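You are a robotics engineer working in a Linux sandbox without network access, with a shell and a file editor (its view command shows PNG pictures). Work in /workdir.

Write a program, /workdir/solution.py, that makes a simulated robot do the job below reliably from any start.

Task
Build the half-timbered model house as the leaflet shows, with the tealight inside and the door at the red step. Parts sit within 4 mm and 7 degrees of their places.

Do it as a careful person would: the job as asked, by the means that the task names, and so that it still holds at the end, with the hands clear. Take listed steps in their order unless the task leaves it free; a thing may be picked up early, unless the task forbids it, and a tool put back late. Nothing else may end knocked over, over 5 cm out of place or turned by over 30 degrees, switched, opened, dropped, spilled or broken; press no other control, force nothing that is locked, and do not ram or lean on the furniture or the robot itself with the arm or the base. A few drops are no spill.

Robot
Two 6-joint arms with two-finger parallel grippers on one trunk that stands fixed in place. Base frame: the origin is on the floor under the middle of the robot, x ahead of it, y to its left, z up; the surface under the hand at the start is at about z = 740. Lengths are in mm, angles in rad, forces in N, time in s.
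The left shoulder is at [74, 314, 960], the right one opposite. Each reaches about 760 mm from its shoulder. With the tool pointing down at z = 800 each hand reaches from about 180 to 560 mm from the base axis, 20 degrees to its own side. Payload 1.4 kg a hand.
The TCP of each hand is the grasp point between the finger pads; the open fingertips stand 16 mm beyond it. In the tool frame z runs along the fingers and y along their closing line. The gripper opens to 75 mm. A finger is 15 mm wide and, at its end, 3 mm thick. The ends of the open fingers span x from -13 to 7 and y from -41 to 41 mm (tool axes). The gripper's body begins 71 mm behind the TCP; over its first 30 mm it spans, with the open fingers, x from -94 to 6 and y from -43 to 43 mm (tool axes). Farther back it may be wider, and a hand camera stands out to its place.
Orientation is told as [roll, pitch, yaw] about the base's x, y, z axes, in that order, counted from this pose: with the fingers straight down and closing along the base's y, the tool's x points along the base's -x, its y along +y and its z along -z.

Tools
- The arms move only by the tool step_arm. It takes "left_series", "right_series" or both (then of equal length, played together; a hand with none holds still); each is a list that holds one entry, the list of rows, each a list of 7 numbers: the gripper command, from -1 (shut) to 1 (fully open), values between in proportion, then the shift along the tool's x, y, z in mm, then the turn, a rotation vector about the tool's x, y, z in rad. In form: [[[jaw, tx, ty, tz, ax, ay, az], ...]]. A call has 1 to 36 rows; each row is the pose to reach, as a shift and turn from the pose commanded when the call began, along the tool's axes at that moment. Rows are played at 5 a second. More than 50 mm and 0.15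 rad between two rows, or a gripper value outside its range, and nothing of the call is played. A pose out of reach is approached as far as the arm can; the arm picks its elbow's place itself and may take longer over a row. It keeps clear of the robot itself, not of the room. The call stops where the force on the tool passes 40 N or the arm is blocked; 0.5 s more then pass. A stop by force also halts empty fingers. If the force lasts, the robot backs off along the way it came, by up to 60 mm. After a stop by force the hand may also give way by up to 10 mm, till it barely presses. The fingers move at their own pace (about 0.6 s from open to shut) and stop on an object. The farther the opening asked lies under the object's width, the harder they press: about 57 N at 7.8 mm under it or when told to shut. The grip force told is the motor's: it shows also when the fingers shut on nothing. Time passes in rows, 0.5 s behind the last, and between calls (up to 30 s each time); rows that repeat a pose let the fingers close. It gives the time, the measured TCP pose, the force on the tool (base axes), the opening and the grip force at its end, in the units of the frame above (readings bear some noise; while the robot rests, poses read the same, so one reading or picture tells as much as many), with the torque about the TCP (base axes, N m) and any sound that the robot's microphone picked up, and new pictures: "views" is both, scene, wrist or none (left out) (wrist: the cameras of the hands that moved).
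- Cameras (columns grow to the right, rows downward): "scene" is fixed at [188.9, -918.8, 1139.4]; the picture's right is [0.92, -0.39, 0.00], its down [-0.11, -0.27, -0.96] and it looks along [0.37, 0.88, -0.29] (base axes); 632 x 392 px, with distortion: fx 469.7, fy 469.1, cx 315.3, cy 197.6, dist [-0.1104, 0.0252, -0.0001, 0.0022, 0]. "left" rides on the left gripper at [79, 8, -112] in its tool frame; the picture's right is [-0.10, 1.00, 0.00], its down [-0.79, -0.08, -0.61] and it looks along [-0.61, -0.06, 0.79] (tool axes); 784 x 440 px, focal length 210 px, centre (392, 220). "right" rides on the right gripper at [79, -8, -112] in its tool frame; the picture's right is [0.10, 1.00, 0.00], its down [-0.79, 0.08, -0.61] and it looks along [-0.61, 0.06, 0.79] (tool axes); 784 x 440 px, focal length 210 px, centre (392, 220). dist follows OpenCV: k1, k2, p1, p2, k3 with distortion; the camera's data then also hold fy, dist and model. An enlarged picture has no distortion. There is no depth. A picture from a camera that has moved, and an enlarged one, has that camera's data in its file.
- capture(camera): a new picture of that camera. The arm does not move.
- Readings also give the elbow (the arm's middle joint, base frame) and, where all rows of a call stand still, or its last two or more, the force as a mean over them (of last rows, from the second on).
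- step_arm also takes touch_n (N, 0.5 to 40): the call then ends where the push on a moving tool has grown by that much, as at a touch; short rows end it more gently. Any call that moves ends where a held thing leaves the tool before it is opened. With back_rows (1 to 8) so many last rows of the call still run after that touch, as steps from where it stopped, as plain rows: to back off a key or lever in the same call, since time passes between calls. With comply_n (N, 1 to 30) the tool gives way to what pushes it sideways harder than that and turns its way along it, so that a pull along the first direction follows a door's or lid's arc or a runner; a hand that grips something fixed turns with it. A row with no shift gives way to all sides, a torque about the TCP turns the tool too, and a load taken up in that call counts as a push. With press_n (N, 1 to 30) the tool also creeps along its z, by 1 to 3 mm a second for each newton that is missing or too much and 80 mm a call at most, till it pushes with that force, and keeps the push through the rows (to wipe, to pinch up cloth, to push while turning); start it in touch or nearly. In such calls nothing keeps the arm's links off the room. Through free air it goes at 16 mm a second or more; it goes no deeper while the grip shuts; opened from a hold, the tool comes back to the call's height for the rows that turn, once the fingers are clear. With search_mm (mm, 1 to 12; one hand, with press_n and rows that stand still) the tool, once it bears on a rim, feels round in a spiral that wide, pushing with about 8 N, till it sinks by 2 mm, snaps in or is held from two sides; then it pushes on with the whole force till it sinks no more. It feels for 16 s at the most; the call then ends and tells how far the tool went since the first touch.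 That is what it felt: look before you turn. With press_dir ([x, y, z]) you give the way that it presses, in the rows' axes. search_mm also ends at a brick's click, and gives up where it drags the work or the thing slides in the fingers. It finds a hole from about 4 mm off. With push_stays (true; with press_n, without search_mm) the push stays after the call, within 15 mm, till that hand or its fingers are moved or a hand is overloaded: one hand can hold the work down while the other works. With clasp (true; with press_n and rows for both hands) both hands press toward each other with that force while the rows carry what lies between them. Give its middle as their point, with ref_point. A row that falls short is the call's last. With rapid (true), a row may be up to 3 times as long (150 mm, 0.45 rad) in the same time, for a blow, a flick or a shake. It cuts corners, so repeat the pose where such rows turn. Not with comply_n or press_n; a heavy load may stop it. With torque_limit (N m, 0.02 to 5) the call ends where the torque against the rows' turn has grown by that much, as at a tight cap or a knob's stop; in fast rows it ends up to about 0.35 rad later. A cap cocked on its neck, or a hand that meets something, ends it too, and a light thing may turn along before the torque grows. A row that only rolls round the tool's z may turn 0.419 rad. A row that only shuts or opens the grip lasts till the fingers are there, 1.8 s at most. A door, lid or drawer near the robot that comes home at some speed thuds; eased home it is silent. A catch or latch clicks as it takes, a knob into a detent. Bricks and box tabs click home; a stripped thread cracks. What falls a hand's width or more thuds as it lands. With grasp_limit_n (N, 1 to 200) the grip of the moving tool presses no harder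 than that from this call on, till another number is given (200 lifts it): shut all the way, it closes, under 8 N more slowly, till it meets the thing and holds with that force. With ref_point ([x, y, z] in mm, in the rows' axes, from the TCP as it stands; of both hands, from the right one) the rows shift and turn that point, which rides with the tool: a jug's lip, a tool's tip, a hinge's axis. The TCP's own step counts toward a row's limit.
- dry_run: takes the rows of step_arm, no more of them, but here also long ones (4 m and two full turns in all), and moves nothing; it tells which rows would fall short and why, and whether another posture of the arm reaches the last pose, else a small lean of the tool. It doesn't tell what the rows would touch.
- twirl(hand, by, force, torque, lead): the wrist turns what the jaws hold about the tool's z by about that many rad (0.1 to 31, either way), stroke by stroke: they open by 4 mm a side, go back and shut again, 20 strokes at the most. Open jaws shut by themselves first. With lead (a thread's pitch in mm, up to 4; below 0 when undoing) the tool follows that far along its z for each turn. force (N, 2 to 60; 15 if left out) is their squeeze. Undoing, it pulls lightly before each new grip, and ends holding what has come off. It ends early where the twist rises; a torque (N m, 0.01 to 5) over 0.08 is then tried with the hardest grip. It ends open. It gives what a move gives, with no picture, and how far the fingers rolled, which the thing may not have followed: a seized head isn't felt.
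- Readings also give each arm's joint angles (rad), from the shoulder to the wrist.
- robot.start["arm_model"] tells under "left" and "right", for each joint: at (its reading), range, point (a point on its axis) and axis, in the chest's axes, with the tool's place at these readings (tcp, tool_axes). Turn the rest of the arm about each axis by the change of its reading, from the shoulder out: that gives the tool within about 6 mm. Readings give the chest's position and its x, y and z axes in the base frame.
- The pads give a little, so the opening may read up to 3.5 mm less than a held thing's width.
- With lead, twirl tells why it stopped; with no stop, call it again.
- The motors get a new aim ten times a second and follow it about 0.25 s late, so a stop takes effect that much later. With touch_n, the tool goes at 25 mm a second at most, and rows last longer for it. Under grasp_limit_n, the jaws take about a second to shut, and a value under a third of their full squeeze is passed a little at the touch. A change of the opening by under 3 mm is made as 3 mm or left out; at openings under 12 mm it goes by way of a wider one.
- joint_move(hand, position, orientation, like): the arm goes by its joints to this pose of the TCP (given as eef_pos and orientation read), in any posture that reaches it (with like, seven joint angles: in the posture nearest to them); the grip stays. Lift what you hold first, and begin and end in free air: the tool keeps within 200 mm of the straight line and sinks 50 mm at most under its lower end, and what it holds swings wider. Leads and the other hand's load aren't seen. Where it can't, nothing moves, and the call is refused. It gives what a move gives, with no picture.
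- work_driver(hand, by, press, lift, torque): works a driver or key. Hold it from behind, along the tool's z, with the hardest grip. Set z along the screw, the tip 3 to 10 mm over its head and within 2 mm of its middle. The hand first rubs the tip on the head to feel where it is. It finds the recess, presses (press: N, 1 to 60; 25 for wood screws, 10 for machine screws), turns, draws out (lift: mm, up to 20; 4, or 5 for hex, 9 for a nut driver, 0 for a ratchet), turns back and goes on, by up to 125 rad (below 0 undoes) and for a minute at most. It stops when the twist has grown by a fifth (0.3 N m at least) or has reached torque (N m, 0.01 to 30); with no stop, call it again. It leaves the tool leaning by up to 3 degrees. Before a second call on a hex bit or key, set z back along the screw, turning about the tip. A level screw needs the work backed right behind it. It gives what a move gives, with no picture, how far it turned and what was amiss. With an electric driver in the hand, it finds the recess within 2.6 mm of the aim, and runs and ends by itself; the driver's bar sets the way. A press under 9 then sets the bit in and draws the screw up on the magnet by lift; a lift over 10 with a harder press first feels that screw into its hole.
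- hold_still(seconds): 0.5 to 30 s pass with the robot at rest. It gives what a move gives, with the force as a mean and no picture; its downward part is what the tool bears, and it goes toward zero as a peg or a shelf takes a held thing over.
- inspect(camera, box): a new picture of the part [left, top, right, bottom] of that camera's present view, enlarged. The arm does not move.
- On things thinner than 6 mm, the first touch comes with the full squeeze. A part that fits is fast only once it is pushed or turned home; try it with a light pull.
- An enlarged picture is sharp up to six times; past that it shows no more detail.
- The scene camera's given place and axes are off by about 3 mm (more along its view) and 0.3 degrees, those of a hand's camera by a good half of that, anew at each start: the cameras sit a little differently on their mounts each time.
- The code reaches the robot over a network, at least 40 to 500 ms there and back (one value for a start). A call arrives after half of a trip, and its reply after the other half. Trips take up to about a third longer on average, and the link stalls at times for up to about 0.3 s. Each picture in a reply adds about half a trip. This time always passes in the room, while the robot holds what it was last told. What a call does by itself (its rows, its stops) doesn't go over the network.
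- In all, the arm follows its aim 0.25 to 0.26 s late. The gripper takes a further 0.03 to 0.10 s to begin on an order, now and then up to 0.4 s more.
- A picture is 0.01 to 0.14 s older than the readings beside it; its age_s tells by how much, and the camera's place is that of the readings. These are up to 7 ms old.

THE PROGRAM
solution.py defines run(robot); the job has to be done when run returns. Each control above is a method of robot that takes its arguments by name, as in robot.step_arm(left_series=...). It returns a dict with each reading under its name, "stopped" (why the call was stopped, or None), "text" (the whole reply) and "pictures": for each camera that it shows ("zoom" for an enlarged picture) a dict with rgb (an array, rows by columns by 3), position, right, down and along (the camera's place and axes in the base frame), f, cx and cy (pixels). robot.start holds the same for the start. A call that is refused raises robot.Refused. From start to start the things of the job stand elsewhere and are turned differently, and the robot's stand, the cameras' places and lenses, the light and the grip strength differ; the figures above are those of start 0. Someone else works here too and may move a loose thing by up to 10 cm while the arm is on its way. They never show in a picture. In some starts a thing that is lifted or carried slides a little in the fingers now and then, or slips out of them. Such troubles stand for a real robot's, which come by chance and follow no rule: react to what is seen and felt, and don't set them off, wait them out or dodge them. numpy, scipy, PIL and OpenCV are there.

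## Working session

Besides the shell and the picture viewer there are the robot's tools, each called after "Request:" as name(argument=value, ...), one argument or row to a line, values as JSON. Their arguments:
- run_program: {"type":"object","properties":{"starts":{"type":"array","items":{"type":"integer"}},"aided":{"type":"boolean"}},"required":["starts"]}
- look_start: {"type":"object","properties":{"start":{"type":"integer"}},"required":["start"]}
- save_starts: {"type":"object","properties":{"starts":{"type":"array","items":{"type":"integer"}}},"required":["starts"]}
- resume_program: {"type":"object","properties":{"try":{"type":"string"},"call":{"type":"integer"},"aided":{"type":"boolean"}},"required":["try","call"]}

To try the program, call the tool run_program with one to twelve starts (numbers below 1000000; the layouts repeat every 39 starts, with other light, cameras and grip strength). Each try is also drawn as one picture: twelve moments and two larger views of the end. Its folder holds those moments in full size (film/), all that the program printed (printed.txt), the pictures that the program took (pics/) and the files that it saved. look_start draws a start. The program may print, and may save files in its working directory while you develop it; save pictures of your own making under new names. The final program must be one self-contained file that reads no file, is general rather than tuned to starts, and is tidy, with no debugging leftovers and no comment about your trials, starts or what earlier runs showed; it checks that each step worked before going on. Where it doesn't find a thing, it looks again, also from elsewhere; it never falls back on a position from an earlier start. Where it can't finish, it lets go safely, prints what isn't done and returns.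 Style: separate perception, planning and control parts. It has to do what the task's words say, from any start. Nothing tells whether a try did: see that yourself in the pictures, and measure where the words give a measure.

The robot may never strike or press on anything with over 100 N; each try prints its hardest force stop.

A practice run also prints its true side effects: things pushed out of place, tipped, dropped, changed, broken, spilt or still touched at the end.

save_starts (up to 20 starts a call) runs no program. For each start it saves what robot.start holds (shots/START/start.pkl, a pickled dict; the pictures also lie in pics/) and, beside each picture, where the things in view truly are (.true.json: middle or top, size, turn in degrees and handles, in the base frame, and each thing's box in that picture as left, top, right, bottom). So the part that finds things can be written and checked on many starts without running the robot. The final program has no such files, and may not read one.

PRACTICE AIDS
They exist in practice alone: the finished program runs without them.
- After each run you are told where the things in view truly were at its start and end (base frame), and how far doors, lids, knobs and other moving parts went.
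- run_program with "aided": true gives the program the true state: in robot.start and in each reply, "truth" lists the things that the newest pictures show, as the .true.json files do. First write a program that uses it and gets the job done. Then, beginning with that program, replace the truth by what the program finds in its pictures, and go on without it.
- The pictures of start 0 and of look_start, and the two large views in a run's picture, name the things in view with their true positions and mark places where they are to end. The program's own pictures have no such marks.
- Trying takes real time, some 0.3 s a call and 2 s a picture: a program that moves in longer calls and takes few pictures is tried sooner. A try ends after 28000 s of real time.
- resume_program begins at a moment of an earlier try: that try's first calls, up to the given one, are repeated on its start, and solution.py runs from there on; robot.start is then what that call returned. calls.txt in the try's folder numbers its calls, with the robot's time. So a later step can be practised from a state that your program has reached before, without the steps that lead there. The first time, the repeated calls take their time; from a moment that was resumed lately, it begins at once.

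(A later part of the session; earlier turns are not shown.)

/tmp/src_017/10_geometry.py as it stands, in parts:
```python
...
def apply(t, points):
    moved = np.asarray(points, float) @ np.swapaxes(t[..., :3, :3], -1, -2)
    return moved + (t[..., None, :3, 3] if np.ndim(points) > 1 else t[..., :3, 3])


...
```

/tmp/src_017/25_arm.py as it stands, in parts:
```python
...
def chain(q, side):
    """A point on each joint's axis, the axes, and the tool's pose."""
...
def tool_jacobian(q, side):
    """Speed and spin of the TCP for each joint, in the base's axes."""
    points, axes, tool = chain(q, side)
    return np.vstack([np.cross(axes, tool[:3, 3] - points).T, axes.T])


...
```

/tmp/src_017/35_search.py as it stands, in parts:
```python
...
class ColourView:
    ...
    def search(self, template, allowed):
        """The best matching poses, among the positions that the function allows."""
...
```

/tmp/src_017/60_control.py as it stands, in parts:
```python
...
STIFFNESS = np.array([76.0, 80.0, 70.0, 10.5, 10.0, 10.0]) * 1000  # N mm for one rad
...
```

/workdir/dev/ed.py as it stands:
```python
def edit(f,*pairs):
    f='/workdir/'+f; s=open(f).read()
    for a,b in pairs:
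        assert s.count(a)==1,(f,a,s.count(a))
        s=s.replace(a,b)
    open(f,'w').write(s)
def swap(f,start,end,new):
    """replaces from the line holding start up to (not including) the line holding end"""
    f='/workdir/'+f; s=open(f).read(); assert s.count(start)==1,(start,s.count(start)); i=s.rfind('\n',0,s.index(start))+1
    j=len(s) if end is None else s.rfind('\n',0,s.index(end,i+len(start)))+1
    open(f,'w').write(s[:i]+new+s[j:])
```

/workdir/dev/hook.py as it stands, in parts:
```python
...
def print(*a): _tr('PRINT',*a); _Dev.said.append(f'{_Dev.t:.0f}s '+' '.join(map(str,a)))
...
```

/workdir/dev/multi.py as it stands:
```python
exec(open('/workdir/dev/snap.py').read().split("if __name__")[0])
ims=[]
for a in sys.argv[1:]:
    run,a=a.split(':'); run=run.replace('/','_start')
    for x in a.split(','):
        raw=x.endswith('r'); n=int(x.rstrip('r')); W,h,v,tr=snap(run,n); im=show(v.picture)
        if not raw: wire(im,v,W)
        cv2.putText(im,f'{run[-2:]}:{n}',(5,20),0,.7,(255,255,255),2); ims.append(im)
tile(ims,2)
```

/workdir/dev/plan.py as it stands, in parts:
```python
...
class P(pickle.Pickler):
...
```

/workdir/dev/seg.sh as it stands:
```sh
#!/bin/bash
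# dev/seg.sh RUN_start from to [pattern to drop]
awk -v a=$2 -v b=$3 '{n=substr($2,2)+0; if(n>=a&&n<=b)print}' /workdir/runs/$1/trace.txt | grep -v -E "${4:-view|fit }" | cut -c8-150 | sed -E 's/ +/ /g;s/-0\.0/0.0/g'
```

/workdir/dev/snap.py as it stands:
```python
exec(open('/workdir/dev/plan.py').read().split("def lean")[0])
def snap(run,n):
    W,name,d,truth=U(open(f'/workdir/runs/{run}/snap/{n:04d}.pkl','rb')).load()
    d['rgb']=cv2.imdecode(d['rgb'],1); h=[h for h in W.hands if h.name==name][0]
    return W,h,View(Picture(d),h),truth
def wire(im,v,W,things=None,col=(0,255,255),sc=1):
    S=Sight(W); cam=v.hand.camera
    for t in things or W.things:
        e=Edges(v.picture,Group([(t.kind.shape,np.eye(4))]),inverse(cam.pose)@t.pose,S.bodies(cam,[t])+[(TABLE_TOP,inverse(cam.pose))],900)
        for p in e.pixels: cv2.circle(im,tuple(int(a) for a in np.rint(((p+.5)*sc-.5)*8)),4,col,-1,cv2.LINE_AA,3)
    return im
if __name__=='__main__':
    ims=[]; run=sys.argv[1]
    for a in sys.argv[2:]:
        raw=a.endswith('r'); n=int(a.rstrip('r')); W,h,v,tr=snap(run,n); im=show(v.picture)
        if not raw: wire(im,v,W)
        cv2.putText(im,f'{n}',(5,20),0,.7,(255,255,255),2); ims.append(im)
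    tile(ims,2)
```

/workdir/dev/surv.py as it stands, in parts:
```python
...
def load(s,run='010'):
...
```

```bash
cd /workdir && dev/seg.sh 017_start17 540 586 | cut -c1-110; python3 dev/multi.py 017/17:549,550,564,565
```

```text
c540 glide miss [2.0 -0.2 3.7] w 31.1
c542 settle miss [-0.1 1.7 -0.6] [0.1 0.1 0.3] sag [0.1 0.0 0.4]
c543 jaw 0 -> 6.8 grip 52.0
c544 glide miss [0.0 0.1 -3.0] w 6.8
c544 SET ridge beam (331,-3,924 y178) cost 0.2 lean 45 
c545 travel left 3 [334 1 1000] w 6.8
c547 work [-1.6 4.1 36.1][3.5 0.3 0.5] seat [-0.6 -1.1] sd [0.17 0.36 0.16 0.41 0.10 0.19]
c548 settle miss [0.2 -0.5 2.4] [0.0 -0.3 0.0] sag [0.1 0.0 0.3]
c550 work [0.3 -5.9 21.2][7.9 -0.1 -0.6] seat [-0.6 -1.1] sd [0.15 0.61 0.44 0.51 0.10 0.15]
c551 press 13 to 3.1 f0 [-2.6 4.0 14.0][1.6 1.0 0.1] aim [0.0 0.0] [0.0 0.0] w 6.8
c553 work [-2.0 11.1 8.2][7.5 0.4 -0.2] seat [-0.7 -1.1] sd [0.13 0.27 0.15 0.50 0.08 0.13]
c554 press 13 to 3.1 f0 [-0.8 -0.7 8.2][0.4 0.6 0.2] aim [0.0 0.0] [0.8 -2.5] w 6.8
c556 work [-1.0 -1.1 6.8][1.5 0.3 0.2] seat [-0.6 -1.1] sd [0.13 0.22 0.15 0.37 0.07 0.11]
c557 press 13 to 3.1 f0 [-0.2 -0.3 6.6][0.3 0.5 0.3] aim [-0.3 0.2] [1.2 -2.0] w 6.8
c559 work [0.6 0.3 5.9][1.0 0.2 0.0] seat [-0.6 -1.1] sd [0.12 0.21 0.15 0.33 0.07 0.10]
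c560 press 13 to 3.1 f0 [0.7 -0.5 6.8][0.3 0.3 0.2] aim [0.1 0.3] [0.9 -2.1] w 6.8
c562 work [0.5 -1.0 6.4][0.5 0.2 0.3] seat [-0.6 -1.1] sd [0.12 0.21 0.15 0.32 0.07 0.10]
c563 press 13 to 3.1 f0 [-0.1 1.4 6.3][0.6 0.3 -0.4] aim [0.8 0.6] [0.7 -1.6] w 6.8
c565 work [1.0 2.0 5.5][0.9 0.2 -0.7] seat [-0.6 -1.1] sd [0.12 0.21 0.14 0.32 0.06 0.09]
c566 press 13 to 3.1 f0 [0.4 -1.3 7.0][0.5 0.6 0.4] aim [0.9 -1.1] [0.6 -2.1] w 6.8
c568 work [0.8 -1.1 6.5][0.9 0.4 0.4] seat [-0.6 -1.2] sd [0.11 0.21 0.14 0.33 0.06 0.09]
c569 press 13 to 3.1 f0 [-1.9 1.1 6.6][0.5 0.5 0.2] aim [-1.0 1.1] [0.7 -2.2] w 6.8
c571 work [-1.6 0.9 5.4][0.9 0.3 0.1] seat [-0.6 -1.1] sd [0.11 0.21 0.15 0.33 0.06 0.09]
c572 press 13 to 3.1 f0 [-0.5 -0.4 6.4][0.4 0.3 -0.8] aim [-0.7 -0.3] [0.9 -2.1] w 6.8
c574 work [-0.1 -0.8 6.2][1.0 0.2 -0.9] seat [-0.6 -1.2] sd [0.12 0.37 0.18 0.46 0.06 0.09]
c575 press 13 to 3.1 f0 [-2.0 1.0 6.0][0.7 0.4 0.3] aim [-1.6 0.7] [0.7 -1.9] w 6.8
c577 work [-1.6 1.4 5.1][1.7 0.2 0.1] seat [-0.6 -1.2] sd [0.12 0.48 0.20 0.53 0.06 0.09]
c578 press 13 to 3.1 f0 [-0.3 0.6 6.2][0.3 0.5 1.2] aim [0.5 -0.5] [0.7 -2.1] w 6.8
c580 work [-0.9 -0.1 5.5][0.3 0.5 1.3] seat [-0.6 -1.2] sd [0.12 0.21 0.14 0.38 0.06 0.09]
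c581 press 13 to 3.1 f0 [1.4 0.2 6.1][0.2 0.5 0.6] aim [2.1 0.8] [1.3 -2.3] w 6.8
c583 work [1.3 0.0 5.6][1.5 0.4 0.6] seat [-0.5 -1.1] sd [0.12 0.38 0.18 0.49 0.06 0.09]
c584 press 13 to 3.1 f0 [1.2 -0.6 6.9][0.4 0.4 -0.7] aim [0.8 -0.5] [1.6 -2.0] w 6.8
c585 glide miss [1.5 -1.1 1.6] w 6.8
c585 PRINT Setback: the ridge beam doesn't go into its place.
c585 PRINT Setback: there is no way to set the ridge beam down.
c585 PRINT Setback: there is no way to set the ridge beam down.
c585 PRINT Setback: there is no way to set the ridge beam down.
c585 PRINT Setback: there is no way to set the ridge beam down.
c585 PRINT Setback: there is no way to set the ridge beam down.
c585 PRINT Setback: there is no way to set the ridge beam down.
c585 PRINT Setback: there is no way to set the ridge beam down.
c585 PRINT Setback: there is no way to set the ridge beam down.
c585 PRINT Setback: there is no way to set the ridge beam down.
c585 PRINT Setback: there is no way to set the ridge beam down.
c586 travel left 2 [331 319 1024] w 6.8
c586 PRINT Not built in: ridge beam, roof half, roof half, chimney.
c586 END
```

View /workdir/v/m.png

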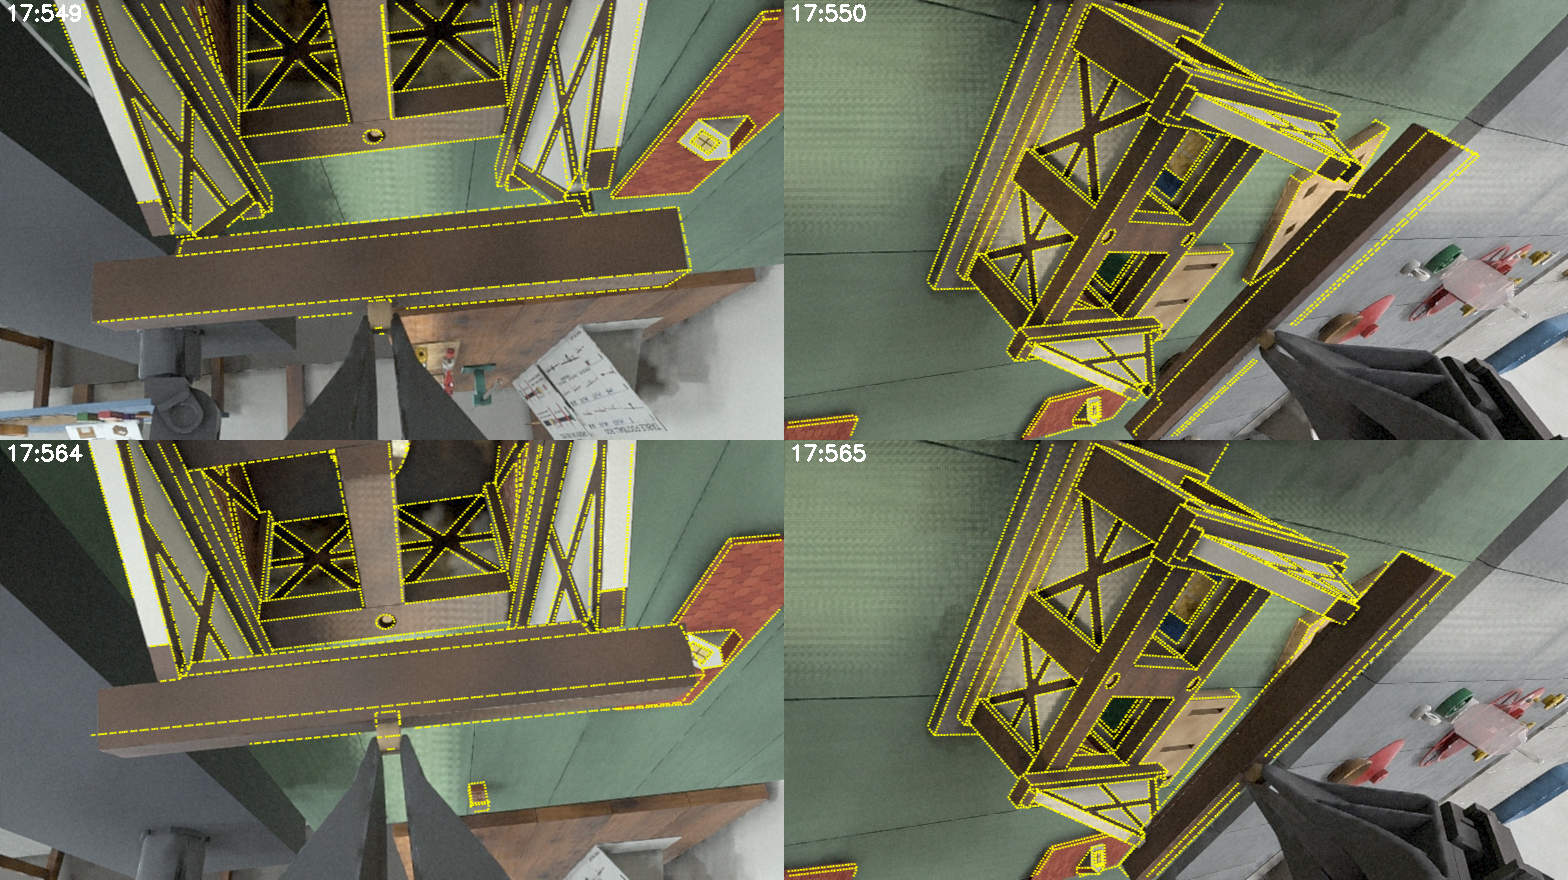

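```bash
cd /workdir && grep -H -E "(TAKE|SET|DONE) ridge" runs/017_start*/trace.txt | sed -E 's/runs.017_start//;s/.trace.txt://;s/ridge beam //;s/ +/ /g' | cut -c1-120; dev/seg.sh 017_start38 668 714 "view|fit |work" | cut -c1-110
```

```text
161121.7 c578 TAKE right (650,-33,746 y-83) cost 2.4 lean 45 slack 0 grip [0.0 0.0 34.5] cpu 127
161136.9 c585 SET (332,-69,923 y-5) cost 0.2 lean 46 
161161.7 c599 TAKE right (334,-66,923 y-5) cost 0.1 lean 12 slack 0 grip [0.0 0.0 12.0] cpu 133
161178.6 c606 SET (331,-69,923 y-5) cost 0.1 lean 10 
161208.5 c623 DONE [0.1 -0.1 0.3][0.3 -0.1 0.2]
17 969.6 c536 TAKE left (652,4,746 y-114) cost 2.5 lean 45 slack 0 grip [0.0 0.0 34.5] cpu 130
17 987.8 c544 SET (331,-3,924 y178) cost 0.2 lean 45 
18 11.9 c10 TAKE left (290,216,746 y79) cost 0.2 lean 10 slack 0 grip [0.0 0.0 12.0] cpu 9
18 35.8 c18 SET (300,355,746 y-153) cost 0.1 lean 10 REST
18 50.5 c25 DONE [0.5 0.1 0.0][0.0 0.0 0.1]
18 920.8 c512 TAKE left (299,355,746 y-152) cost 0.3 lean 10 slack 0 grip [0.0 0.0 12.0] cpu 122
18 937.0 c520 SET (383,113,923 y120) cost 0.2 lean 10 
18 963.1 c535 DONE [0.8 -0.6 0.7][-0.2 -0.9 -0.1]
191086.5 c570 TAKE left (582,-22,746 y101) cost 1.0 lean 45 slack 0 grip [0.0 0.0 12.0] cpu 139
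191107.7 c579 SET (329,-32,924 y171) cost 0.3 lean 45 
191131.8 c593 DONE [-0.5 0.7 0.4][2.1 -0.1 -0.7]
26 52.7 c25 TAKE left (331,-30,746 y136) cost 0.1 lean 0 slack 0 grip [0.0 0.0 12.0] cpu 13
26 71.9 c33 SET (272,460,746 y-75) cost 0.1 lean 0 REST
26 90.2 c41 DONE [1.1 -0.5 0.0][0.0 0.0 -0.1]
28 10.4 c10 TAKE right (318,70,746 y114) cost 0.1 lean 0 slack 0 grip [0.0 0.0 12.0] cpu 10
28 34.4 c18 SET (509,-485,746 y62) cost 0.1 lean 0 REST
28 47.8 c25 DONE [1.6 1.3 0.0][0.0 0.0 0.0]
28 949.1 c544 TAKE right (508,-483,746 y62) cost 0.5 lean 30 slack 0 grip [0.0 0.0 12.0] cpu 140
28 963.5 c551 SET (342,67,924 y112) cost 0.3 lean 30 
281007.5 c576 DONE [0.7 0.3 0.1][-0.2 0.3 -0.1]
351107.8 c636 TAKE right (634,21,746 y-116) cost 2.2 lean 50 slack 0 grip [0.0 0.0 17.0] cpu 148
351120.9 c643 SET (369,33,923 y172) cost 0.3 lean 50 
351154.2 c663 DONE [1.2 -0.1 0.0][0.0 -0.0 0.1]
37 10.8 c10 TAKE right (298,-3,746 y81) cost 0.1 lean 0 slack 0 grip [0.0 0.0 12.0] cpu 10
37 34.4 c18 SET (463,-337,746 y18) cost 0.1 lean 0 REST
37 47.5 c25 DONE [-0.1 0.2 0.0][0.0 0.0 -0.1]
37 872.6 c483 TAKE right (463,-337,746 y18) cost 0.5 lean 30 slack 0 grip [0.0 0.0 12.0] cpu 114
37 886.7 c490 SET (379,82,923 y-2) cost 0.3 lean 30 
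37 966.9 c531 SET (380,83,923 y-2) cost 0.3 lean 32 
371000.0 c552 DONE [-0.5 0.5 0.1][0.1 -0.1 0.4]
381263.0 c665 TAKE left (673,76,746 y82) cost 2.5 lean 45 slack 0 grip [0.0 0.0 34.5] cpu 159
381283.1 c673 SET (377,102,923 y25) cost 0.2 lean 45 
381369.6 c714 SET (376,103,923 y25) cost 0.1 lean 28 
381454.8 c755 SET (371,-74,746 y56) cost 0.1 lean 24 REST
381468.3 c762 DONE [-1.7 0.0 0.0][0.0 0.0 0.2]
381468.3 c762 TAKE left (370,-76,746 y56) cost 0.2 lean 10 slack 0 grip [0.0 0.0 12.0] cpu 210
381489.3 c772 TAKE left (352,-125,746 y-124) cost 0.3 lean 20 slack 0 grip [0.0 0.0 12.0] cpu 213
381497.0 c777 TAKE left (351,-148,746 y56) cost 0.5 lean 20 slack 0 grip [0.0 0.0 12.0] cpu 215
381501.5 c781 TAKE left (360,-141,746 y-123) cost 0.5 lean 20 slack 0 grip [0.0 0.0 12.0] cpu 216
381554.7 c809 TAKE left (399,-78,746 y56) cost 0.2 lean 10 slack 0 grip [0.0 0.0 12.0] cpu 221
381607.4 c835 TAKE left (350,-150,746 y56) cost 0.5 lean 20 slack 0 grip [0.0 0.0 12.0] cpu 226
381616.2 c840 TAKE left (381,-97,746 y57) cost 0.2 lean 10 slack 0 grip [0.0 0.0 12.0] cpu 227
c668 glide miss [3.5 0.0 6.7] w 31.4
c671 settle miss [0.5 -1.3 1.6] [0.0 -0.2 0.2] sag [-0.1 0.1 0.4]
c672 jaw 0 -> 6.6 grip 56.0
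c673 glide miss [-1.6 1.8 -5.5] w 6.6
c673 SET ridge beam (377,102,923 y25) cost 0.2 lean 45 
c674 travel left 3 [377 105 1002] w 6.6
c677 settle miss [-0.7 -0.2 0.8] [0.0 0.2 0.1] sag [-0.1 0.1 0.3]
c680 press 13 to 3.1 f0 [0.0 -1.6 6.7][-0.2 -0.1 0.1] aim [0.0 0.0] [0.0 0.0] w 6.6
c683 press 13 to 3.1 f0 [0.9 -0.9 6.4][-0.4 -0.5 0.0] aim [0.0 0.0] [0.3 0.8] w 6.6
c686 press 13 to 3.1 f0 [0.8 -0.7 6.8][-0.5 -0.5 0.1] aim [-0.3 0.2] [0.1 1.3] w 6.6
c689 press 13 to 3.1 f0 [0.5 -0.2 6.8][-0.6 -0.4 -0.1] aim [0.1 0.3] [-0.2 1.7] w 6.6
c692 press 13 to 3.1 f0 [1.1 -0.2 6.8][-0.4 -0.4 -0.6] aim [0.8 0.6] [-0.2 2.0] w 6.6
c695 press 13 to 3.1 f0 [0.5 -0.1 7.0][-0.4 -0.2 0.1] aim [0.9 -1.1] [-0.1 2.3] w 6.6
c698 press 13 to 3.1 f0 [0.4 1.0 7.3][-0.7 -0.4 0.0] aim [-1.0 1.1] [-0.1 1.9] w 6.6
c701 press 13 to 3.1 f0 [-0.1 0.2 7.1][-0.6 -0.5 -0.8] aim [-0.7 -0.3] [-0.3 2.2] w 6.6
c704 press 13 to 3.1 f0 [-0.6 -0.1 6.7][-0.6 -0.4 0.2] aim [-1.6 0.7] [-0.5 2.2] w 6.6
c707 press 13 to 3.1 f0 [0.8 0.6 6.3][-0.3 -0.4 1.1] aim [0.5 -0.5] [-0.7 2.5] w 6.6
c710 press 13 to 3.1 f0 [1.6 1.1 6.8][-0.7 -0.2 0.4] aim [2.1 0.8] [-0.5 2.1] w 6.6
c713 press 13 to 3.1 f0 [0.5 -0.6 6.6][-0.5 -0.1 -0.9] aim [0.8 -0.5] [0.1 2.1] w 6.6
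c714 glide miss [-0.3 0.2 2.0] w 6.6
c714 PRINT Setback: the ridge beam doesn't go into its place.
c714 SET ridge beam (376,103,923 y25) cost 0.1 lean 28 
```

```bash
cd /workdir && dev/seg.sh 017_start37 490 552 "view|fit " | cut -c1-100 | sed -n '1,12p;26,50p'; python3 dev/multi.py 017/37:501,502 017/38:764r,767
```

```text
c490 glide miss [1.1 0.3 0.7] w 13.1
c490 SET ridge beam (379,82,923 y-2) cost 0.3 lean 30 
c491 travel right 3 [373 85 980] w 13.1
c493 work [-7.7 3.3 34.0][0.7 1.0 -0.1] seat [0.3 0.8] sd [0.19 0.20 0.18 0.17 0.11 0.12]
c494 settle miss [0.3 0.3 2.4] [0.3 -0.3 -0.1] sag [0.0 0.0 0.5]
c496 work [-0.8 1.0 18.0][0.5 0.0 0.0] seat [0.2 0.8] sd [0.16 0.16 0.16 0.15 0.09 0.10]
c497 press 13 to 3.1 f0 [1.9 -0.3 7.5][0.5 -0.4 0.0] aim [0.0 0.0] [0.0 0.0] w 13.1
c499 work [1.5 0.3 7.7][0.3 -0.5 0.0] seat [0.2 0.7] sd [0.18 0.15 0.16 0.14 0.12 0.09]
c500 press 13 to 3.1 f0 [0.8 -0.4 9.5][0.6 -0.4 0.0] aim [0.0 0.0] [-0.6 -0.1] w 13.1
c502 work [0.5 0.4 9.5][0.6 0.4 0.1] seat [0.1 0.5] sd [0.17 0.14 0.16 0.14 0.12 0.09]
c503 press 13 to 3.1 f0 [0.1 0.8 10.6][0.7 -0.5 0.1] aim [-0.3 0.2] [-0.8 -0.3] w 13.1
c505 work [-0.3 1.4 10.4][0.7 -0.1 0.2] seat [0.1 0.4] sd [0.17 0.14 0.16 0.13 0.11 0.09]
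c526 work [-0.2 0.1 9.3][0.5 0.4 1.0] seat [0.1 0.5] sd [0.18 0.12 0.16 0.10 0.12 0.08]
c527 press 13 to 3.1 f0 [1.3 0.9 10.2][0.6 -0.5 0.0] aim [2.1 0.8] [-1.1 -0.9] w 13.1
c529 work [1.8 1.0 10.2][0.7 -0.2 0.0] seat [0.1 0.5] sd [0.18 0.12 0.15 0.09 0.11 0.08]
c530 press 13 to 3.1 f0 [2.4 -1.1 8.1][0.3 -1.0 -1.0] aim [0.8 -0.5] [-1.0 -0.9] w 13.1
c531 glide miss [0.2 0.7 2.9] w 13.1
c531 PRINT Setback: the ridge beam doesn't go into its place.
c531 SET ridge beam (380,83,923 y-2) cost 0.3 lean 32 
c532 travel right 2 [378 84 970] w 13.1
c534 work [-0.1 -0.8 27.3][-0.5 0.9 0.2] seat [0.1 0.5] sd [0.18 0.13 0.16 0.09 0.11 0.08]
c535 settle miss [0.4 0.0 1.5] [-0.1 -0.3 -0.1] sag [-0.1 0.0 0.4]
c537 work [0.3 0.3 15.4][-0.1 -0.7 0.0] seat [0.1 0.6] sd [0.15 0.11 0.14 0.09 0.09 0.07]
c538 press 13 to 3.1 f0 [2.4 0.5 7.7][0.1 -0.7 0.0] aim [0.0 0.0] [0.0 0.0] w 13.1
c540 work [1.8 0.4 7.7][0.1 -1.1 0.0] seat [0.3 0.6] sd [0.18 0.12 0.16 0.09 0.12 0.07]
c541 press 13 to 3.1 f0 [0.4 1.1 9.0][0.4 -0.3 0.0] aim [0.0 0.0] [-0.7 -0.2] w 13.1
c543 work [0.0 1.8 9.5][0.5 0.4 -0.1] seat [0.2 0.5] sd [0.18 0.12 0.16 0.09 0.11 0.07]
c544 press 13 to 3.1 f0 [-1.1 -1.0 2.8][0.1 0.0 0.0] aim [-0.3 0.2] [-0.7 -0.9] w 13.1
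c545 press 6 to -1.5 f0.0 [-1.3 0.6 1.7][0.3 -0.2 0.5] aim [-0.3 0.2] [-0.7 -0.9] w 13.1
c546 press 6 to -1.5 f1.5 [-1.7 0.2 1.2][0.2 -0.1 0.3] aim [-0.3 0.2] [-0.7 -0.9] w 13.1
c547 press 6 to -1.5 f1.5 [-0.8 -0.4 1.2][0.2 -0.2 0.1] aim [-0.3 0.2] [-0.7 -0.9] w 13.1
c549 jaw 31 -> 31.0 grip 0.0
c550 glide miss [0.4 -0.5 1.7] w 31.0
c552 DONE ridge beam [-0.5 0.5 0.1][0.1 -0.1 0.4]
c552 TAKE roof half right (610,-161,745 y-78) cost 0.5 lean 20 slack 0 grip [0.0 -4.7 16.5] cpu 148Traceback (most recent call last):
  File "/workdir/dev/multi.py", line 6, in <module>
    raw=x.endswith('r'); n=int(x.rstrip('r')); W,h,v,tr=snap(run,n); im=show(v.picture)
                                                        ~~~~^^^^^^^
  File "<string>", line 3, in snap
FileNotFoundError: [Errno 2] No such file or directory: '/workdir/runs/017_start38/snap/0767.pkl'
```

View /workdir/v/m.png

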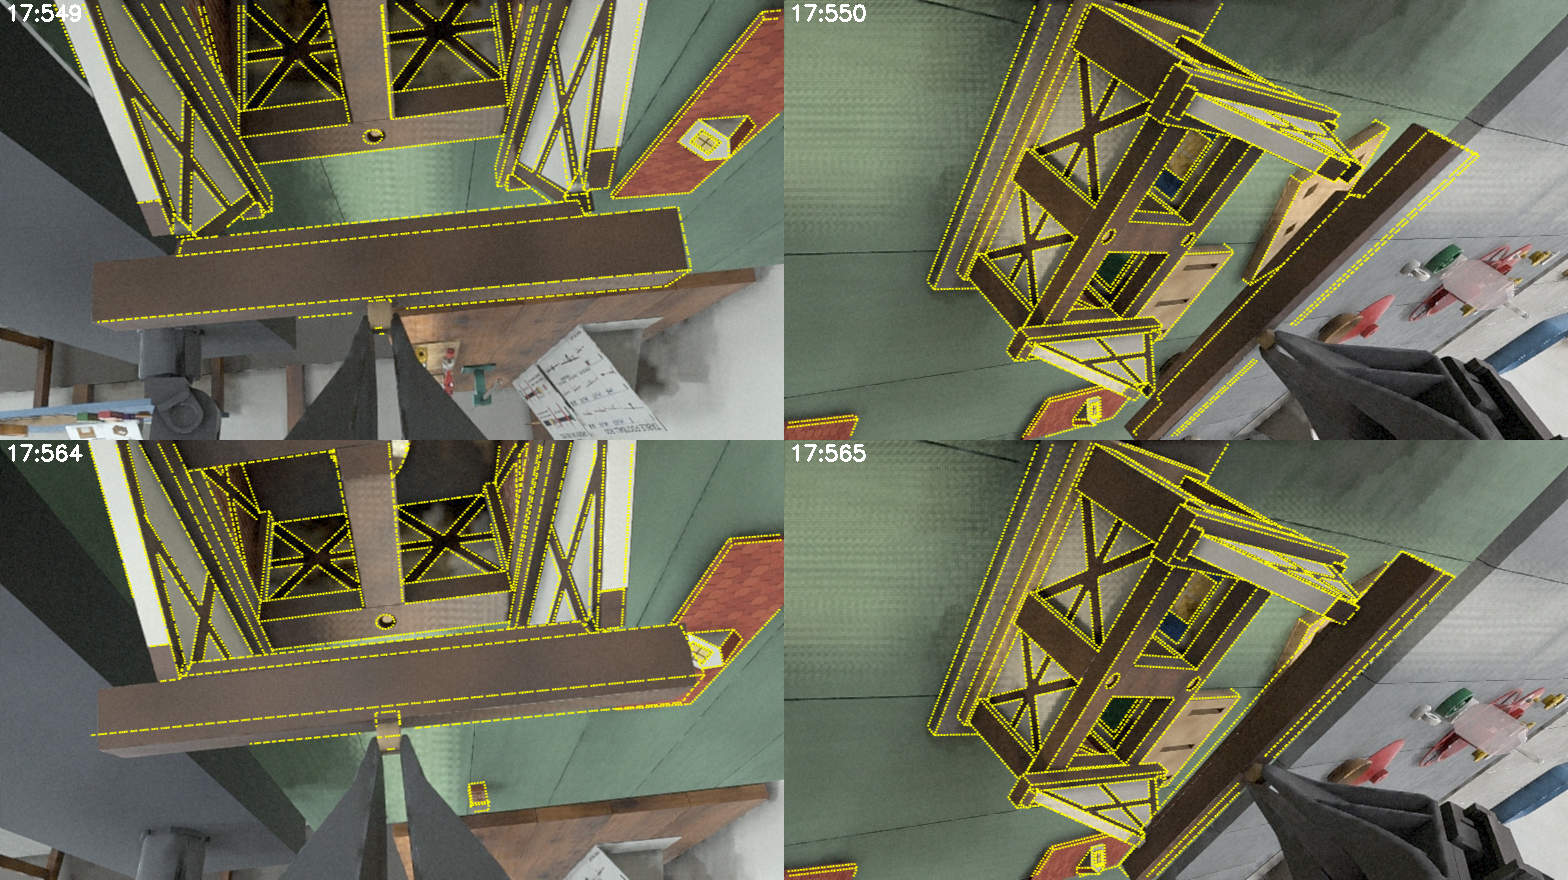

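```bash
cd /workdir && python3 - <<'E'
exec(open('dev/ed.py').read())
edit('dev/snap.py',("def snap(run,n):\n","def snap(run,n):\n    n=min((int(f[-8:-4]) for f in glob.glob(f'/workdir/runs/{run}/snap/*.pkl')),key=lambda k:abs(k-n-.1))\n"))
E
python3 dev/multi.py 017/37:504r,505r 017/38:764r,769; dev/seg.sh 017_start38 755 781 "view" | cut -c1-100
```

```text
c755 glide miss [-0.1 -1.0 -3.6] w 6.6
c755 PRINT Setback: the ridge beam doesn't go into its place.
c755 SET ridge beam (371,-74,746 y56) cost 0.1 lean 24 REST
c756 travel left 4 [381 -81 806] w 6.6
c757 fit ridge beam q0.48 n951 [0.0 -0.1 -0.5][-0.3 0.2 0.6] 
c757 fit ridge beam q0.49 n951 [-0.1 -1.9 -2.6][3.8 0.1 0.7] wide
c757 work [0.0 -2.9 18.7][-0.6 0.2 0.1] seat [0.0 0.0] sd [1.95 1.24 1.18 0.30 0.25 0.32]
c758 settle miss [0.7 -0.1 -1.1] [0.1 0.1 0.2] sag [-0.1 0.0 0.4]
c759 press 7 to -1.5 f1.0 [-0.8 -0.2 2.6][0.1 0.2 0.1] aim [0.0 0.0] [0.0 0.0] w 6.6
c761 jaw 25 -> 24.8 grip 0.0
c762 glide miss [0.0 -0.4 -1.4] w 24.8
c762 DONE ridge beam [-1.7 0.0 0.0][0.0 0.0 0.2]
c762 TAKE ridge beam left (370,-76,746 y56) cost 0.2 lean 10 slack 0 grip [0.0 0.0 12.0] cpu 210
c763 travel left 4 [377 -69 818] w 37.6
c764 fit ridge beam q0.11 n338 [0.4 1.4 -0.4][0.2 0.3 -1.3] 
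c764 fit ridge beam q0.26 n463 [-3.5 -14.8 2.2][-0.2 -0.4 -0.5] wide
c764 PRINT Setback: the ridge beam isn't where it was.
c764 SEARCH ridge beam (370,-76,746 y56)
c766 fit ridge beam q0.39 n308 [-6.5 5.8 -0.4][-0.1 -0.1 2.7] wide
c766 fit ridge beam q0.30 n355 [3.5 3.0 0.1][0.0 0.0 -2.8] wide
c766 fit ridge beam q0.36 n499 [4.5 3.2 -0.3][0.1 0.0 -2.8] wide
c766 fit ridge beam q0.29 n390 [-5.1 -6.0 0.9][0.1 0.0 3.1] wide
c766 fit ridge beam q0.08 n97 [-12.7 11.7 -0.2][0.0 0.0 1.5] wide
c766 fit ridge beam q0.39 n259 [3.7 -0.9 0.0][0.0 0.0 2.2] wide
c767 travel left 3 [382 362 1014] w 74.6
c768 travel right 2 [412 -297 962] w 74.6
c769 fit ridge beam q0.32 n468 [-0.8 -2.1 3.0][-0.5 -0.4 1.1] wide
c769 fit ridge beam q0.24 n410 [1.2 -0.3 1.0][0.0 0.2 2.5] wide
c769 fit ridge beam q0.30 n495 [0.5 3.5 0.9][0.2 0.1 3.6] wide
c770 travel right 2 [404 -316 961] w 74.6
c771 travel left 2 [315 134 930] w 74.6
c772 fit ridge beam q0.62 n382 [-3.0 -4.4 6.3][0.3 -0.8 -1.9] wide
c772 fit ridge beam q0.42 n408 [-1.4 -3.5 5.3][0.2 -0.6 1.6] wide
c772 FOUND ridge beam (352,-125,746 y-124) up [0.0 0.0 1.0]
c772 TAKE ridge beam left (352,-125,746 y-124) cost 0.3 lean 20 slack 0 grip [0.0 0.0 12.0] cpu 213
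c774 travel left 3 [361 -110 809] w 37.6
c775 fit ridge beam q0.30 n318 [-1.8 3.7 -1.3][0.0 0.8 -0.1] 
c775 fit ridge beam q0.29 n409 [10.7 15.3 -1.3][0.5 0.3 0.4] wide
c775 PRINT Setback: the ridge beam isn't where it was.
c775 SEARCH ridge beam (352,-125,746 y-124)
c777 fit ridge beam q0.42 n412 [3.9 5.9 -0.6][0.5 -0.1 -4.1] wide
c777 fit ridge beam q0.34 n364 [-2.5 -0.2 0.4][0.0 0.0 -1.1] wide
c777 fit ridge beam q0.26 n347 [1.0 7.2 2.0][0.2 -0.1 1.4] wide
c777 fit ridge beam q0.32 n216 [-6.3 7.3 -0.3][0.1 0.1 4.7] wide
c777 fit ridge beam q0.27 n52 [-22.3 14.8 -0.3][0.0 -0.1 -1.8] wide
c777 fit ridge beam q0.14 n108 [-9.6 4.7 -0.4][0.0 -0.1 -4.9] wide
c777 fit ridge beam q0.35 n211 [2.6 9.3 -2.9][0.4 0.0 0.1] 
c777 FOUND ridge beam (351,-148,746 y56) up [0.0 0.0 1.0]
c777 TAKE ridge beam left (351,-148,746 y56) cost 0.5 lean 20 slack 0 grip [0.0 0.0 12.0] cpu 215
c778 travel left 2 [353 -147 816] w 37.6
c779 fit ridge beam q0.42 n295 [3.6 -3.4 -1.9][0.2 0.0 0.4] 
c779 fit ridge beam q0.42 n297 [1.4 -3.4 -1.0][0.1 0.2 0.4] wide
c779 PRINT Setback: the ridge beam isn't where it was.
c779 SEARCH ridge beam (351,-148,746 y56)
c781 fit ridge beam q0.40 n258 [-0.2 4.7 -0.1][0.0 0.0 -3.2] wide
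c781 fit ridge beam q0.43 n189 [-3.3 1.9 0.0][0.0 -0.1 -2.0] wide
c781 fit ridge beam q0.41 n387 [-6.1 -4.4 -0.1][-0.3 0.2 2.2] wide
c781 fit ridge beam q0.41 n181 [6.2 -6.8 -0.1][0.0 0.0 6.4] wide
c781 fit ridge beam q0.32 n151 [3.9 -3.3 -0.9][0.1 -0.1 3.5] wide
c781 fit ridge beam q0.34 n387 [5.2 6.4 1.8][-0.1 0.2 -6.5] wide
c781 fit ridge beam q0.41 n432 [-2.1 -3.4 0.6][-0.8 0.1 -0.3] 
c781 FOUND ridge beam (360,-141,746 y-123) up [0.0 0.0 1.0]
c781 TAKE ridge beam left (360,-141,746 y-123) cost 0.5 lean 20 slack 0 grip [0.0 0.0 12.0] cpu 216
```

View /workdir/v/m.png

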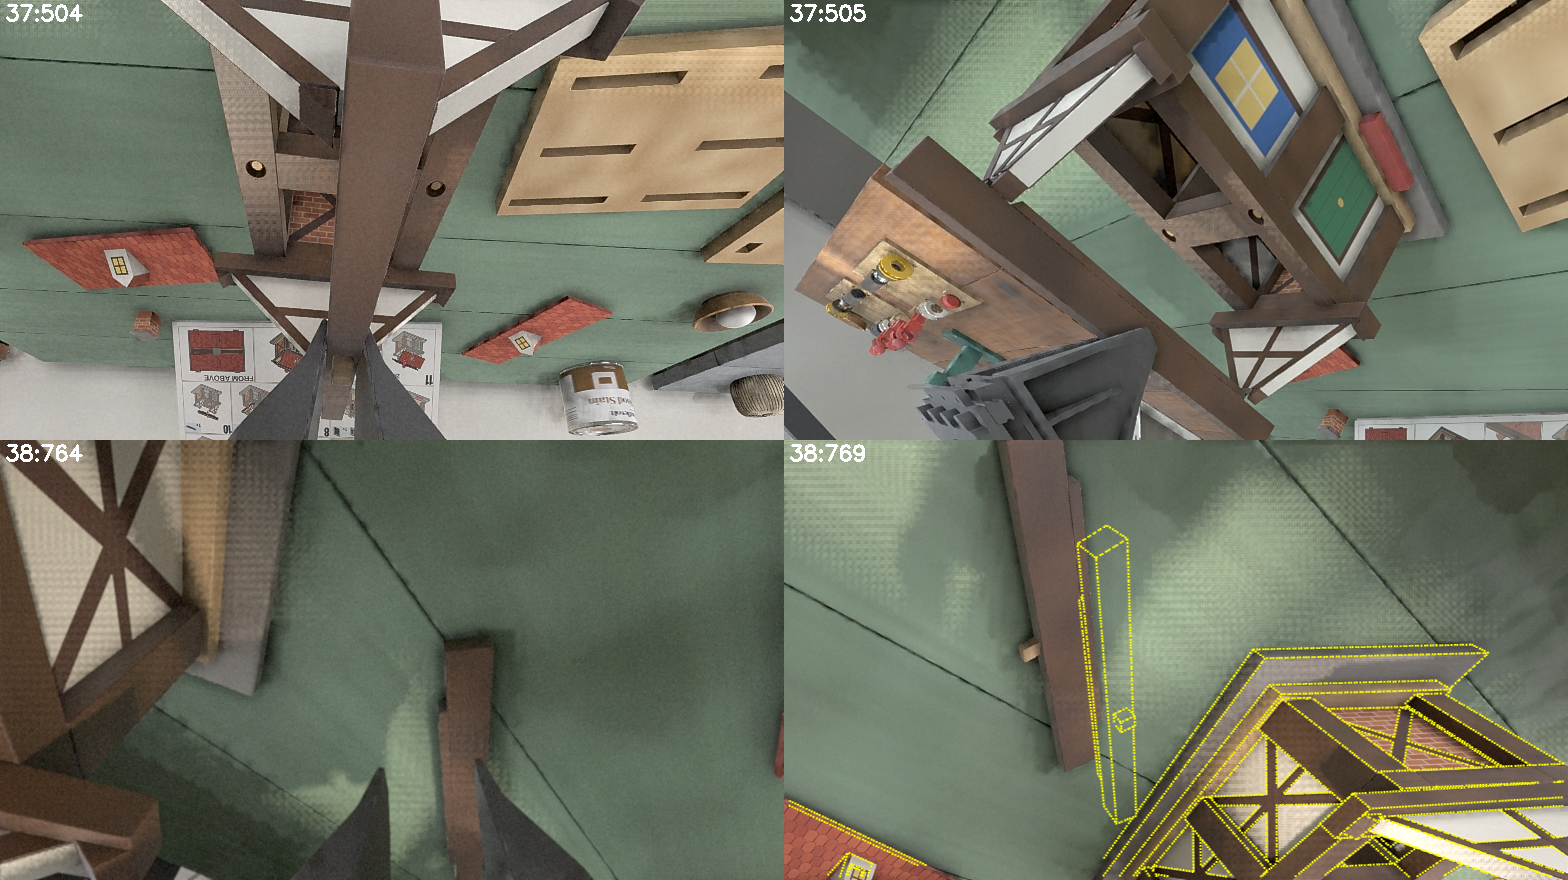

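```bash
cd /workdir && cat > /tmp/sag.py <<'E'
exec(open('/workdir/dev/plan.py').read().split("def lean")[0])
import re,collections
rows=[]
for d in sorted(glob.glob('/workdir/runs/017_start*')):
    calls={c['n']:c for c in pickle.load(open(d+'/calls.pkl','rb'))}
    held=None; kind=None
    for l in open(d+'/trace.txt'):
        w=l.split()
        if len(w)<3: continue
        if w[2]=='TAKE': kind=w[3]
        if w[2]=='jaw': held=kind if w[3]=='0' else None
        if w[2]=='settle':
            c=calls[int(w[1][1:])]
            m=[float(x) for x in re.search(r'miss \[(.*?)\]',l)[1].split()]
            if np.abs(m).max()<7: rows.append((d[-2:],c['side'],held,c['command'],c['read'],m))
print(len(rows))
by=collections.defaultdict(list)
for r in rows: by[r[2]].append(r[5])
for k,v in by.items(): print(k,len(v),np.round(np.mean(v,0),1),np.round(np.std(v,0),1))
# fit
kinds=[k for k in by if k]; arms=sorted({r[:2] for r in rows})
def design(r,mode):
    side=1 if r[1]=='right' else -1; q=r[4]; P,A,T=chain(q,side)
    lev=lambda p:np.cross(p-P,[0,0,-1.0]).__mul__(A).sum(1)
    hand=lev(apply(T,(-44,0,-110)))/STIFFNESS; tip=lev(apply(T,(0,0,8)))/STIFFNESS
    fore=lev((P[2]+P[3])/2)*np.r_[1,1,1,0,0,0]/STIFFNESS; up=lev((P[1]+P[2])/2)*np.r_[1,1,0,0,0,0]/STIFFNESS
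    cols=[tip*(r[2]==k) for k in kinds]
    base={'tip':[tip],'hand':[hand],'links':[hand,fore,up,tip],'const':[hand,fore,up,tip]+list(np.eye(6)*1e-3)}[mode[0]]
    cols+=base
    for a in arms if mode[1] else []: cols+=[b*(r[:2]==a) for b in base[:mode[1]]]
    return np.array(cols).T,tool_jacobian(q,side)[:3]
for mode in [('tip',0),('tip',1),('hand',1),('links',0),('links',1),('links',3),('const',0),('const',1)]:
    X,J=zip(*[design(r,mode) for r in rows]); X=np.array(X); J=np.array(J); y=np.array([r[4]-r[3] for r in rows])
    Wt=1/np.array([2,2,2,3,4,4.])[:,None]*1000
    A_=(X*Wt).reshape(-1,X.shape[2]); b=(y*Wt[:,0]).ravel()
    co=np.linalg.solve(A_.T@A_+1e-3*np.eye(A_.shape[1]),A_.T@b); res=y-X@co
    print(mode,'joint sd',np.round(res.std(0)*1000,1),'mean',np.round(res.mean(0)*1000,1),'tip',np.round(np.einsum('nij,nj->ni',J,res).std(0),2))
    if mode[0] in('links','const') and mode[1]<2: print('   ',dict(zip(kinds,np.round(co,2).tolist())),np.round(co[len(kinds):],2))
E
python3 /tmp/sag.py
```

```text
517
None 252 [-0.1  0.1 -0. ] [0.8 0.7 1.1]
tealight 12 [ 0.1 -0.3 -0. ] [1.5 1.2 0.8]
corner 46 [ 0.3 -0.   0.3] [1.3 0.9 1.5]
wall 20 [ 0.3  0.  -0. ] [0.9 1.  0.8]
plaster 40 [0.1 0.  0.1] [0.7 0.8 1.1]
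brick 50 [-0.  0. -0.] [0.7 0.6 0.7]
window 16 [ 0.4 -0.3  0. ] [0.8 0.9 1. ]
door 16 [-0.2 -0.1 -0.4] [0.6 0.6 0.4]
timber 9 [-0.2 -0.4 -1. ] [1.1 0.9 1.1]
gable 17 [ 0.2 -0.1 -0.4] [1.3 0.9 1. ]
ridge 16 [-0.1  0.   0.2] [0.7 0.6 1.1]
roof 16 [-0.4  0.  -0.3] [0.9 0.6 0.8]
chimney 7 [0.5 1.  1.2] [1.  0.7 2.1]
('tip', 0) joint sd [1.7 3.2 5.9 4.6 2.  2.1] mean [0.4 0.5 0.3 0.1 1.4 0.4] tip [0.87 0.71 1.1 ]
('tip', 1) joint sd [1.7 3.2 5.9 4.6 2.  2.1] mean [0.4 0.5 0.3 0.1 1.4 0.4] tip [0.85 0.72 1.03]
('hand', 1) joint sd [1.7 3.2 5.9 4.5 2.  2.1] mean [ 0.4  0.2  0.1 -0.1  1.4  0.5] tip [0.82 0.69 1.02]
('links', 0) joint sd [1.7 3.2 6.  4.3 2.1 2.1] mean [ 0.4  0.1 -0.1  0.3  1.4  0.5] tip [0.84 0.68 1.09]
    {'tealight': 0.22, 'corner': 0.16, 'wall': 0.15, 'plaster': 0.2, 'brick': 0.26, 'window': 0.16, 'door': 0.27, 'timber': 1.13, 'gable': 0.72, 'ridge': 0.54, 'roof': 0.89, 'chimney': 0.1} [ 0.35  0.43 -0.67 -0.15]
('links', 1) joint sd [1.7 3.2 5.9 4.4 2.1 2.1] mean [ 0.4  0.1 -0.1  0.3  1.4  0.5] tip [0.81 0.69 1.01]
    {'tealight': 0.22, 'corner': 0.15, 'wall': 0.15, 'plaster': 0.21, 'brick': 0.24, 'window': 0.17, 'door': 0.29, 'timber': 1.09, 'gable': 0.7, 'ridge': 0.49, 'roof': 0.89, 'chimney': 0.06} [ 0.31  0.45 -0.68 -0.13 -0.01  0.06  0.03 -0.06  0.03 -0.01 -0.03  0.11 -0.04  0.22  0.11  0.15 -0.12 -0.12 -0.15 -0.19  0.09  0.18  0.1  -0.14 -0.12  0.1   0.12  0.01]
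('links', 3) joint sd [1.7 3.  5.2 4.  2.1 2.1] mean [ 0.4  0.1 -0.   0.3  1.4  0.5] tip [0.85 0.73 1.27]
('const', 0) joint sd [1.7 3.1 6.  4.3 2.1 2.1] mean [0. 0. 0. 0. 0. 0.] tip [0.84 0.69 1.09]
    {'tealight': 0.18, 'corner': 0.16, 'wall': 0.16, 'plaster': 0.22, 'brick': 0.26, 'window': 0.17, 'door': 0.28, 'timber': 1.15, 'gable': 0.71, 'ridge': 0.54, 'roof': 0.85, 'chimney': 0.1} [-0.07 -0.33  0.82  0.02  0.4   2.49  2.12  0.92  1.46  0.45]
('const', 1) joint sd [1.7 3.2 5.9 4.3 2.1 2.1] mean [0. 0. 0. 0. 0. 0.] tip [0.8  0.7  1.01]
    {'tealight': 0.18, 'corner': 0.16, 'wall': 0.16, 'plaster': 0.23, 'brick': 0.23, 'window': 0.19, 'door': 0.3, 'timber': 1.11, 'gable': 0.68, 'ridge': 0.49, 'roof': 0.85, 'chimney': 0.05} [-0.11 -0.24  0.7   0.04  0.4   2.43  2.06  0.97  1.47  0.45 -0.02  0.04  0.   -0.07  0.01  0.01 -0.05  0.09 -0.06  0.07  0.09  0.09 -0.14 -0.12 -0.17 -0.17  0.07  0.18  0.09
 -0.15 -0.14  0.09  0.12  0.02]
```

```bash
cd /workdir && cat > /tmp/dab.py <<'E'
exec(open('/workdir/dev/plan.py').read().split("def lean")[0])
import re,collections
S=collections.defaultdict(list); D=collections.defaultdict(list); JR=collections.defaultdict(list)
run=sys.argv[1]
for d in sorted(glob.glob(f'/workdir/runs/{run}_start*')):
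    calls={c['n']:c for c in pickle.load(open(d+'/calls.pkl','rb'))}
    for l in open(d+'/trace.txt'):
        w=l.split()
        if len(w)<3: continue
        if w[2]=='SET': kind=w[3]; k=0; rest='REST' in l
        if w[2]=='press' and not rest:
            c=calls[int(w[1][1:])]; n=int(w[3]); to=float(w[5]); f=float(w[6][1:]); o=[float(x) for x in re.search(r'\[(.*?)\]',l)[1].split()]
            side=1 if c['side']=='right' else -1
            if n==13:
                k+=1
                if k==1: D[kind].append(o[:2]+[o[2]-to])
            elif f==0 and to>8: S[d[-2:],c['side']].append(o[:2]+[o[2]-to]); JR[d[-2:],c['side']].append((c['read']-c['command'])*1000)
for k,v in D.items(): v=np.array(v); print(k,len(v),'first dab xy',np.round(v[:,:2].std(0),1),'z-to',sorted(np.round(v[:,2]).astype(int).tolist()))
for k,v in S.items(): print(k,len(v),np.round(np.mean(v,0),1),np.round(np.std(v,0),1),np.round(np.mean(JR[k],0)),np.round(np.std(JR[k],0)))
E
python3 /tmp/dab.py 017
```

```text
tealight 11 first dab xy [1.3 1.1] z-to [1, 2, 2, 3, 3, 4, 4, 4, 4, 4, 6]
corner 43 first dab xy [1.2 1.1] z-to [-1, 0, 0, 1, 1, 1, 1, 1, 1, 1, 1, 2, 2, 2, 2, 2, 2, 2, 2, 3, 3, 3, 3, 4, 4, 4, 4, 4, 4, 4, 5, 5, 5, 5, 5, 5, 5, 5, 5, 5, 5, 5, 6]
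wall 20 first dab xy [1.2 1.2] z-to [0, 1, 1, 1, 1, 2, 2, 2, 2, 3, 3, 3, 5, 5, 5, 5, 5, 5, 6, 6]
plaster 20 first dab xy [2.3 1.5] z-to [1, 1, 1, 2, 2, 2, 3, 3, 5, 5, 5, 5, 5, 5, 5, 5, 6, 6, 6, 6]
brick 27 first dab xy [6.7 4.3] z-to [-1, -1, 1, 1, 1, 3, 3, 4, 4, 4, 4, 4, 5, 5, 5, 5, 5, 5, 5, 5, 5, 6, 6, 6, 26, 28, 28]
window 8 first dab xy [1.1 1.6] z-to [0, 5, 5, 5, 5, 6, 6, 6]
door 8 first dab xy [2.6 1.9] z-to [0, 4, 5, 5, 5, 5, 6, 6]
timber 8 first dab xy [1.3 1.1] z-to [0, 0, 1, 2, 2, 3, 4, 5]
gable 16 first dab xy [1.4 1.4] z-to [0, 0, 0, 1, 1, 1, 2, 2, 2, 2, 4, 4, 5, 5, 5, 8]
ridge 11 first dab xy [1.4 1.7] z-to [0, 1, 2, 3, 4, 4, 5, 6, 6, 6, 11]
roof 14 first dab xy [1.5 1.3] z-to [0, 0, 0, 0, 0, 0, 1, 1, 1, 2, 2, 2, 4, 5]
chimney 6 first dab xy [0.7 1.9] z-to [0, 1, 2, 3, 5, 8]
('16', 'left') 29 [-1.3 -0.1  1.9] [1.1 0.8 1.5] [ 1. -6.  9. -3. -2. -1.] [1. 4. 5. 4. 2. 2.]
('16', 'right') 11 [-0.5  0.2  2.1] [0.7 0.5 1.1] [-0. -4.  3.  0. -2. -2.] [1. 4. 2. 3. 2. 2.]
('17', 'left') 30 [-0.1  0.   2.7] [1.  0.7 1.1] [ 1. -5.  4. -0. -1.  0.] [1. 2. 5. 4. 2. 2.]
('17', 'right') 1 [0.5 0.  0.4] [0. 0. 0.] [-1.  1. 11. -2. -3. -2.] [0. 0. 0. 0. 0. 0.]
('18', 'left') 30 [-0.1 -0.1  2.2] [0.8 0.6 1.1] [ 1. -5.  6. -1. -1.  0.] [1. 3. 4. 4. 2. 2.]
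('18', 'right') 1 [-0.3  0.6  4.8] [0. 0. 0.] [ -2.  12. -22.  23.  -2.  -2.] [0. 0. 0. 0. 0. 0.]
('19', 'left') 29 [-1.1 -0.1  2.1] [0.8 0.5 1.2] [-1. -4.  3.  1. -2. -1.] [1. 3. 4. 4. 2. 2.]
('19', 'right') 6 [-0.7  0.1  2.3] [0.4 0.8 1.2] [ 0. -3.  4. -2. -1. -1.] [1. 3. 3. 3. 2. 2.]
('22', 'left') 14 [ 0.1 -0.3  2. ] [0.9 0.7 1.6] [ 1. -3.  2.  1. -3. -0.] [1. 3. 3. 3. 1. 1.]
('28', 'left') 30 [0.  0.2 2.5] [0.8 0.6 1.4] [-1. -3. -2.  6. -2. -2.] [1. 3. 4. 4. 2. 2.]
('28', 'right') 1 [ 0.2 -0.6 -1. ] [0. 0. 0.] [-0.  5.  9. -3. -2. -3.] [0. 0. 0. 0. 0. 0.]
('35', 'left') 30 [-0.2 -0.5  2.5] [0.9 0.6 0.9] [-0. -4.  3. -1. -2. -0.] [2. 3. 3. 3. 2. 2.]
('35', 'right') 5 [ 0.1 -1.1  0.4] [0.7 0.9 1.6] [ 3. -3. 14. -4.  2.  1.] [1. 4. 4. 3. 2. 0.]
('36', 'left') 32 [-1.  -1.   2.6] [1.8 1.7 1.9] [ 1. -5.  4. -0. -1. -1.] [1. 3. 5. 6. 3. 2.]
('36', 'right') 13 [-0.8  0.   5.1] [3.3 3.1 5.9] [ -1. -10.  -2.   0.  -1.   1.] [ 2. 11.  7.  7.  2.  3.]
('37', 'left') 30 [0.  0.1 2.4] [0.8 0.6 1.1] [-1. -7.  5.  0. -1. -0.] [1. 2. 3. 3. 2. 2.]
('37', 'right') 1 [ 0.6 -0.7 -0.5] [0. 0. 0.] [-2.  3. 14. -4. -0. -4.] [0. 0. 0. 0. 0. 0.]
('38', 'left') 36 [0.1 0.1 2.3] [0.7 0.5 1.4] [-0. -3.  2.  2. -1. -0.] [2. 4. 4. 4. 3. 3.]
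```

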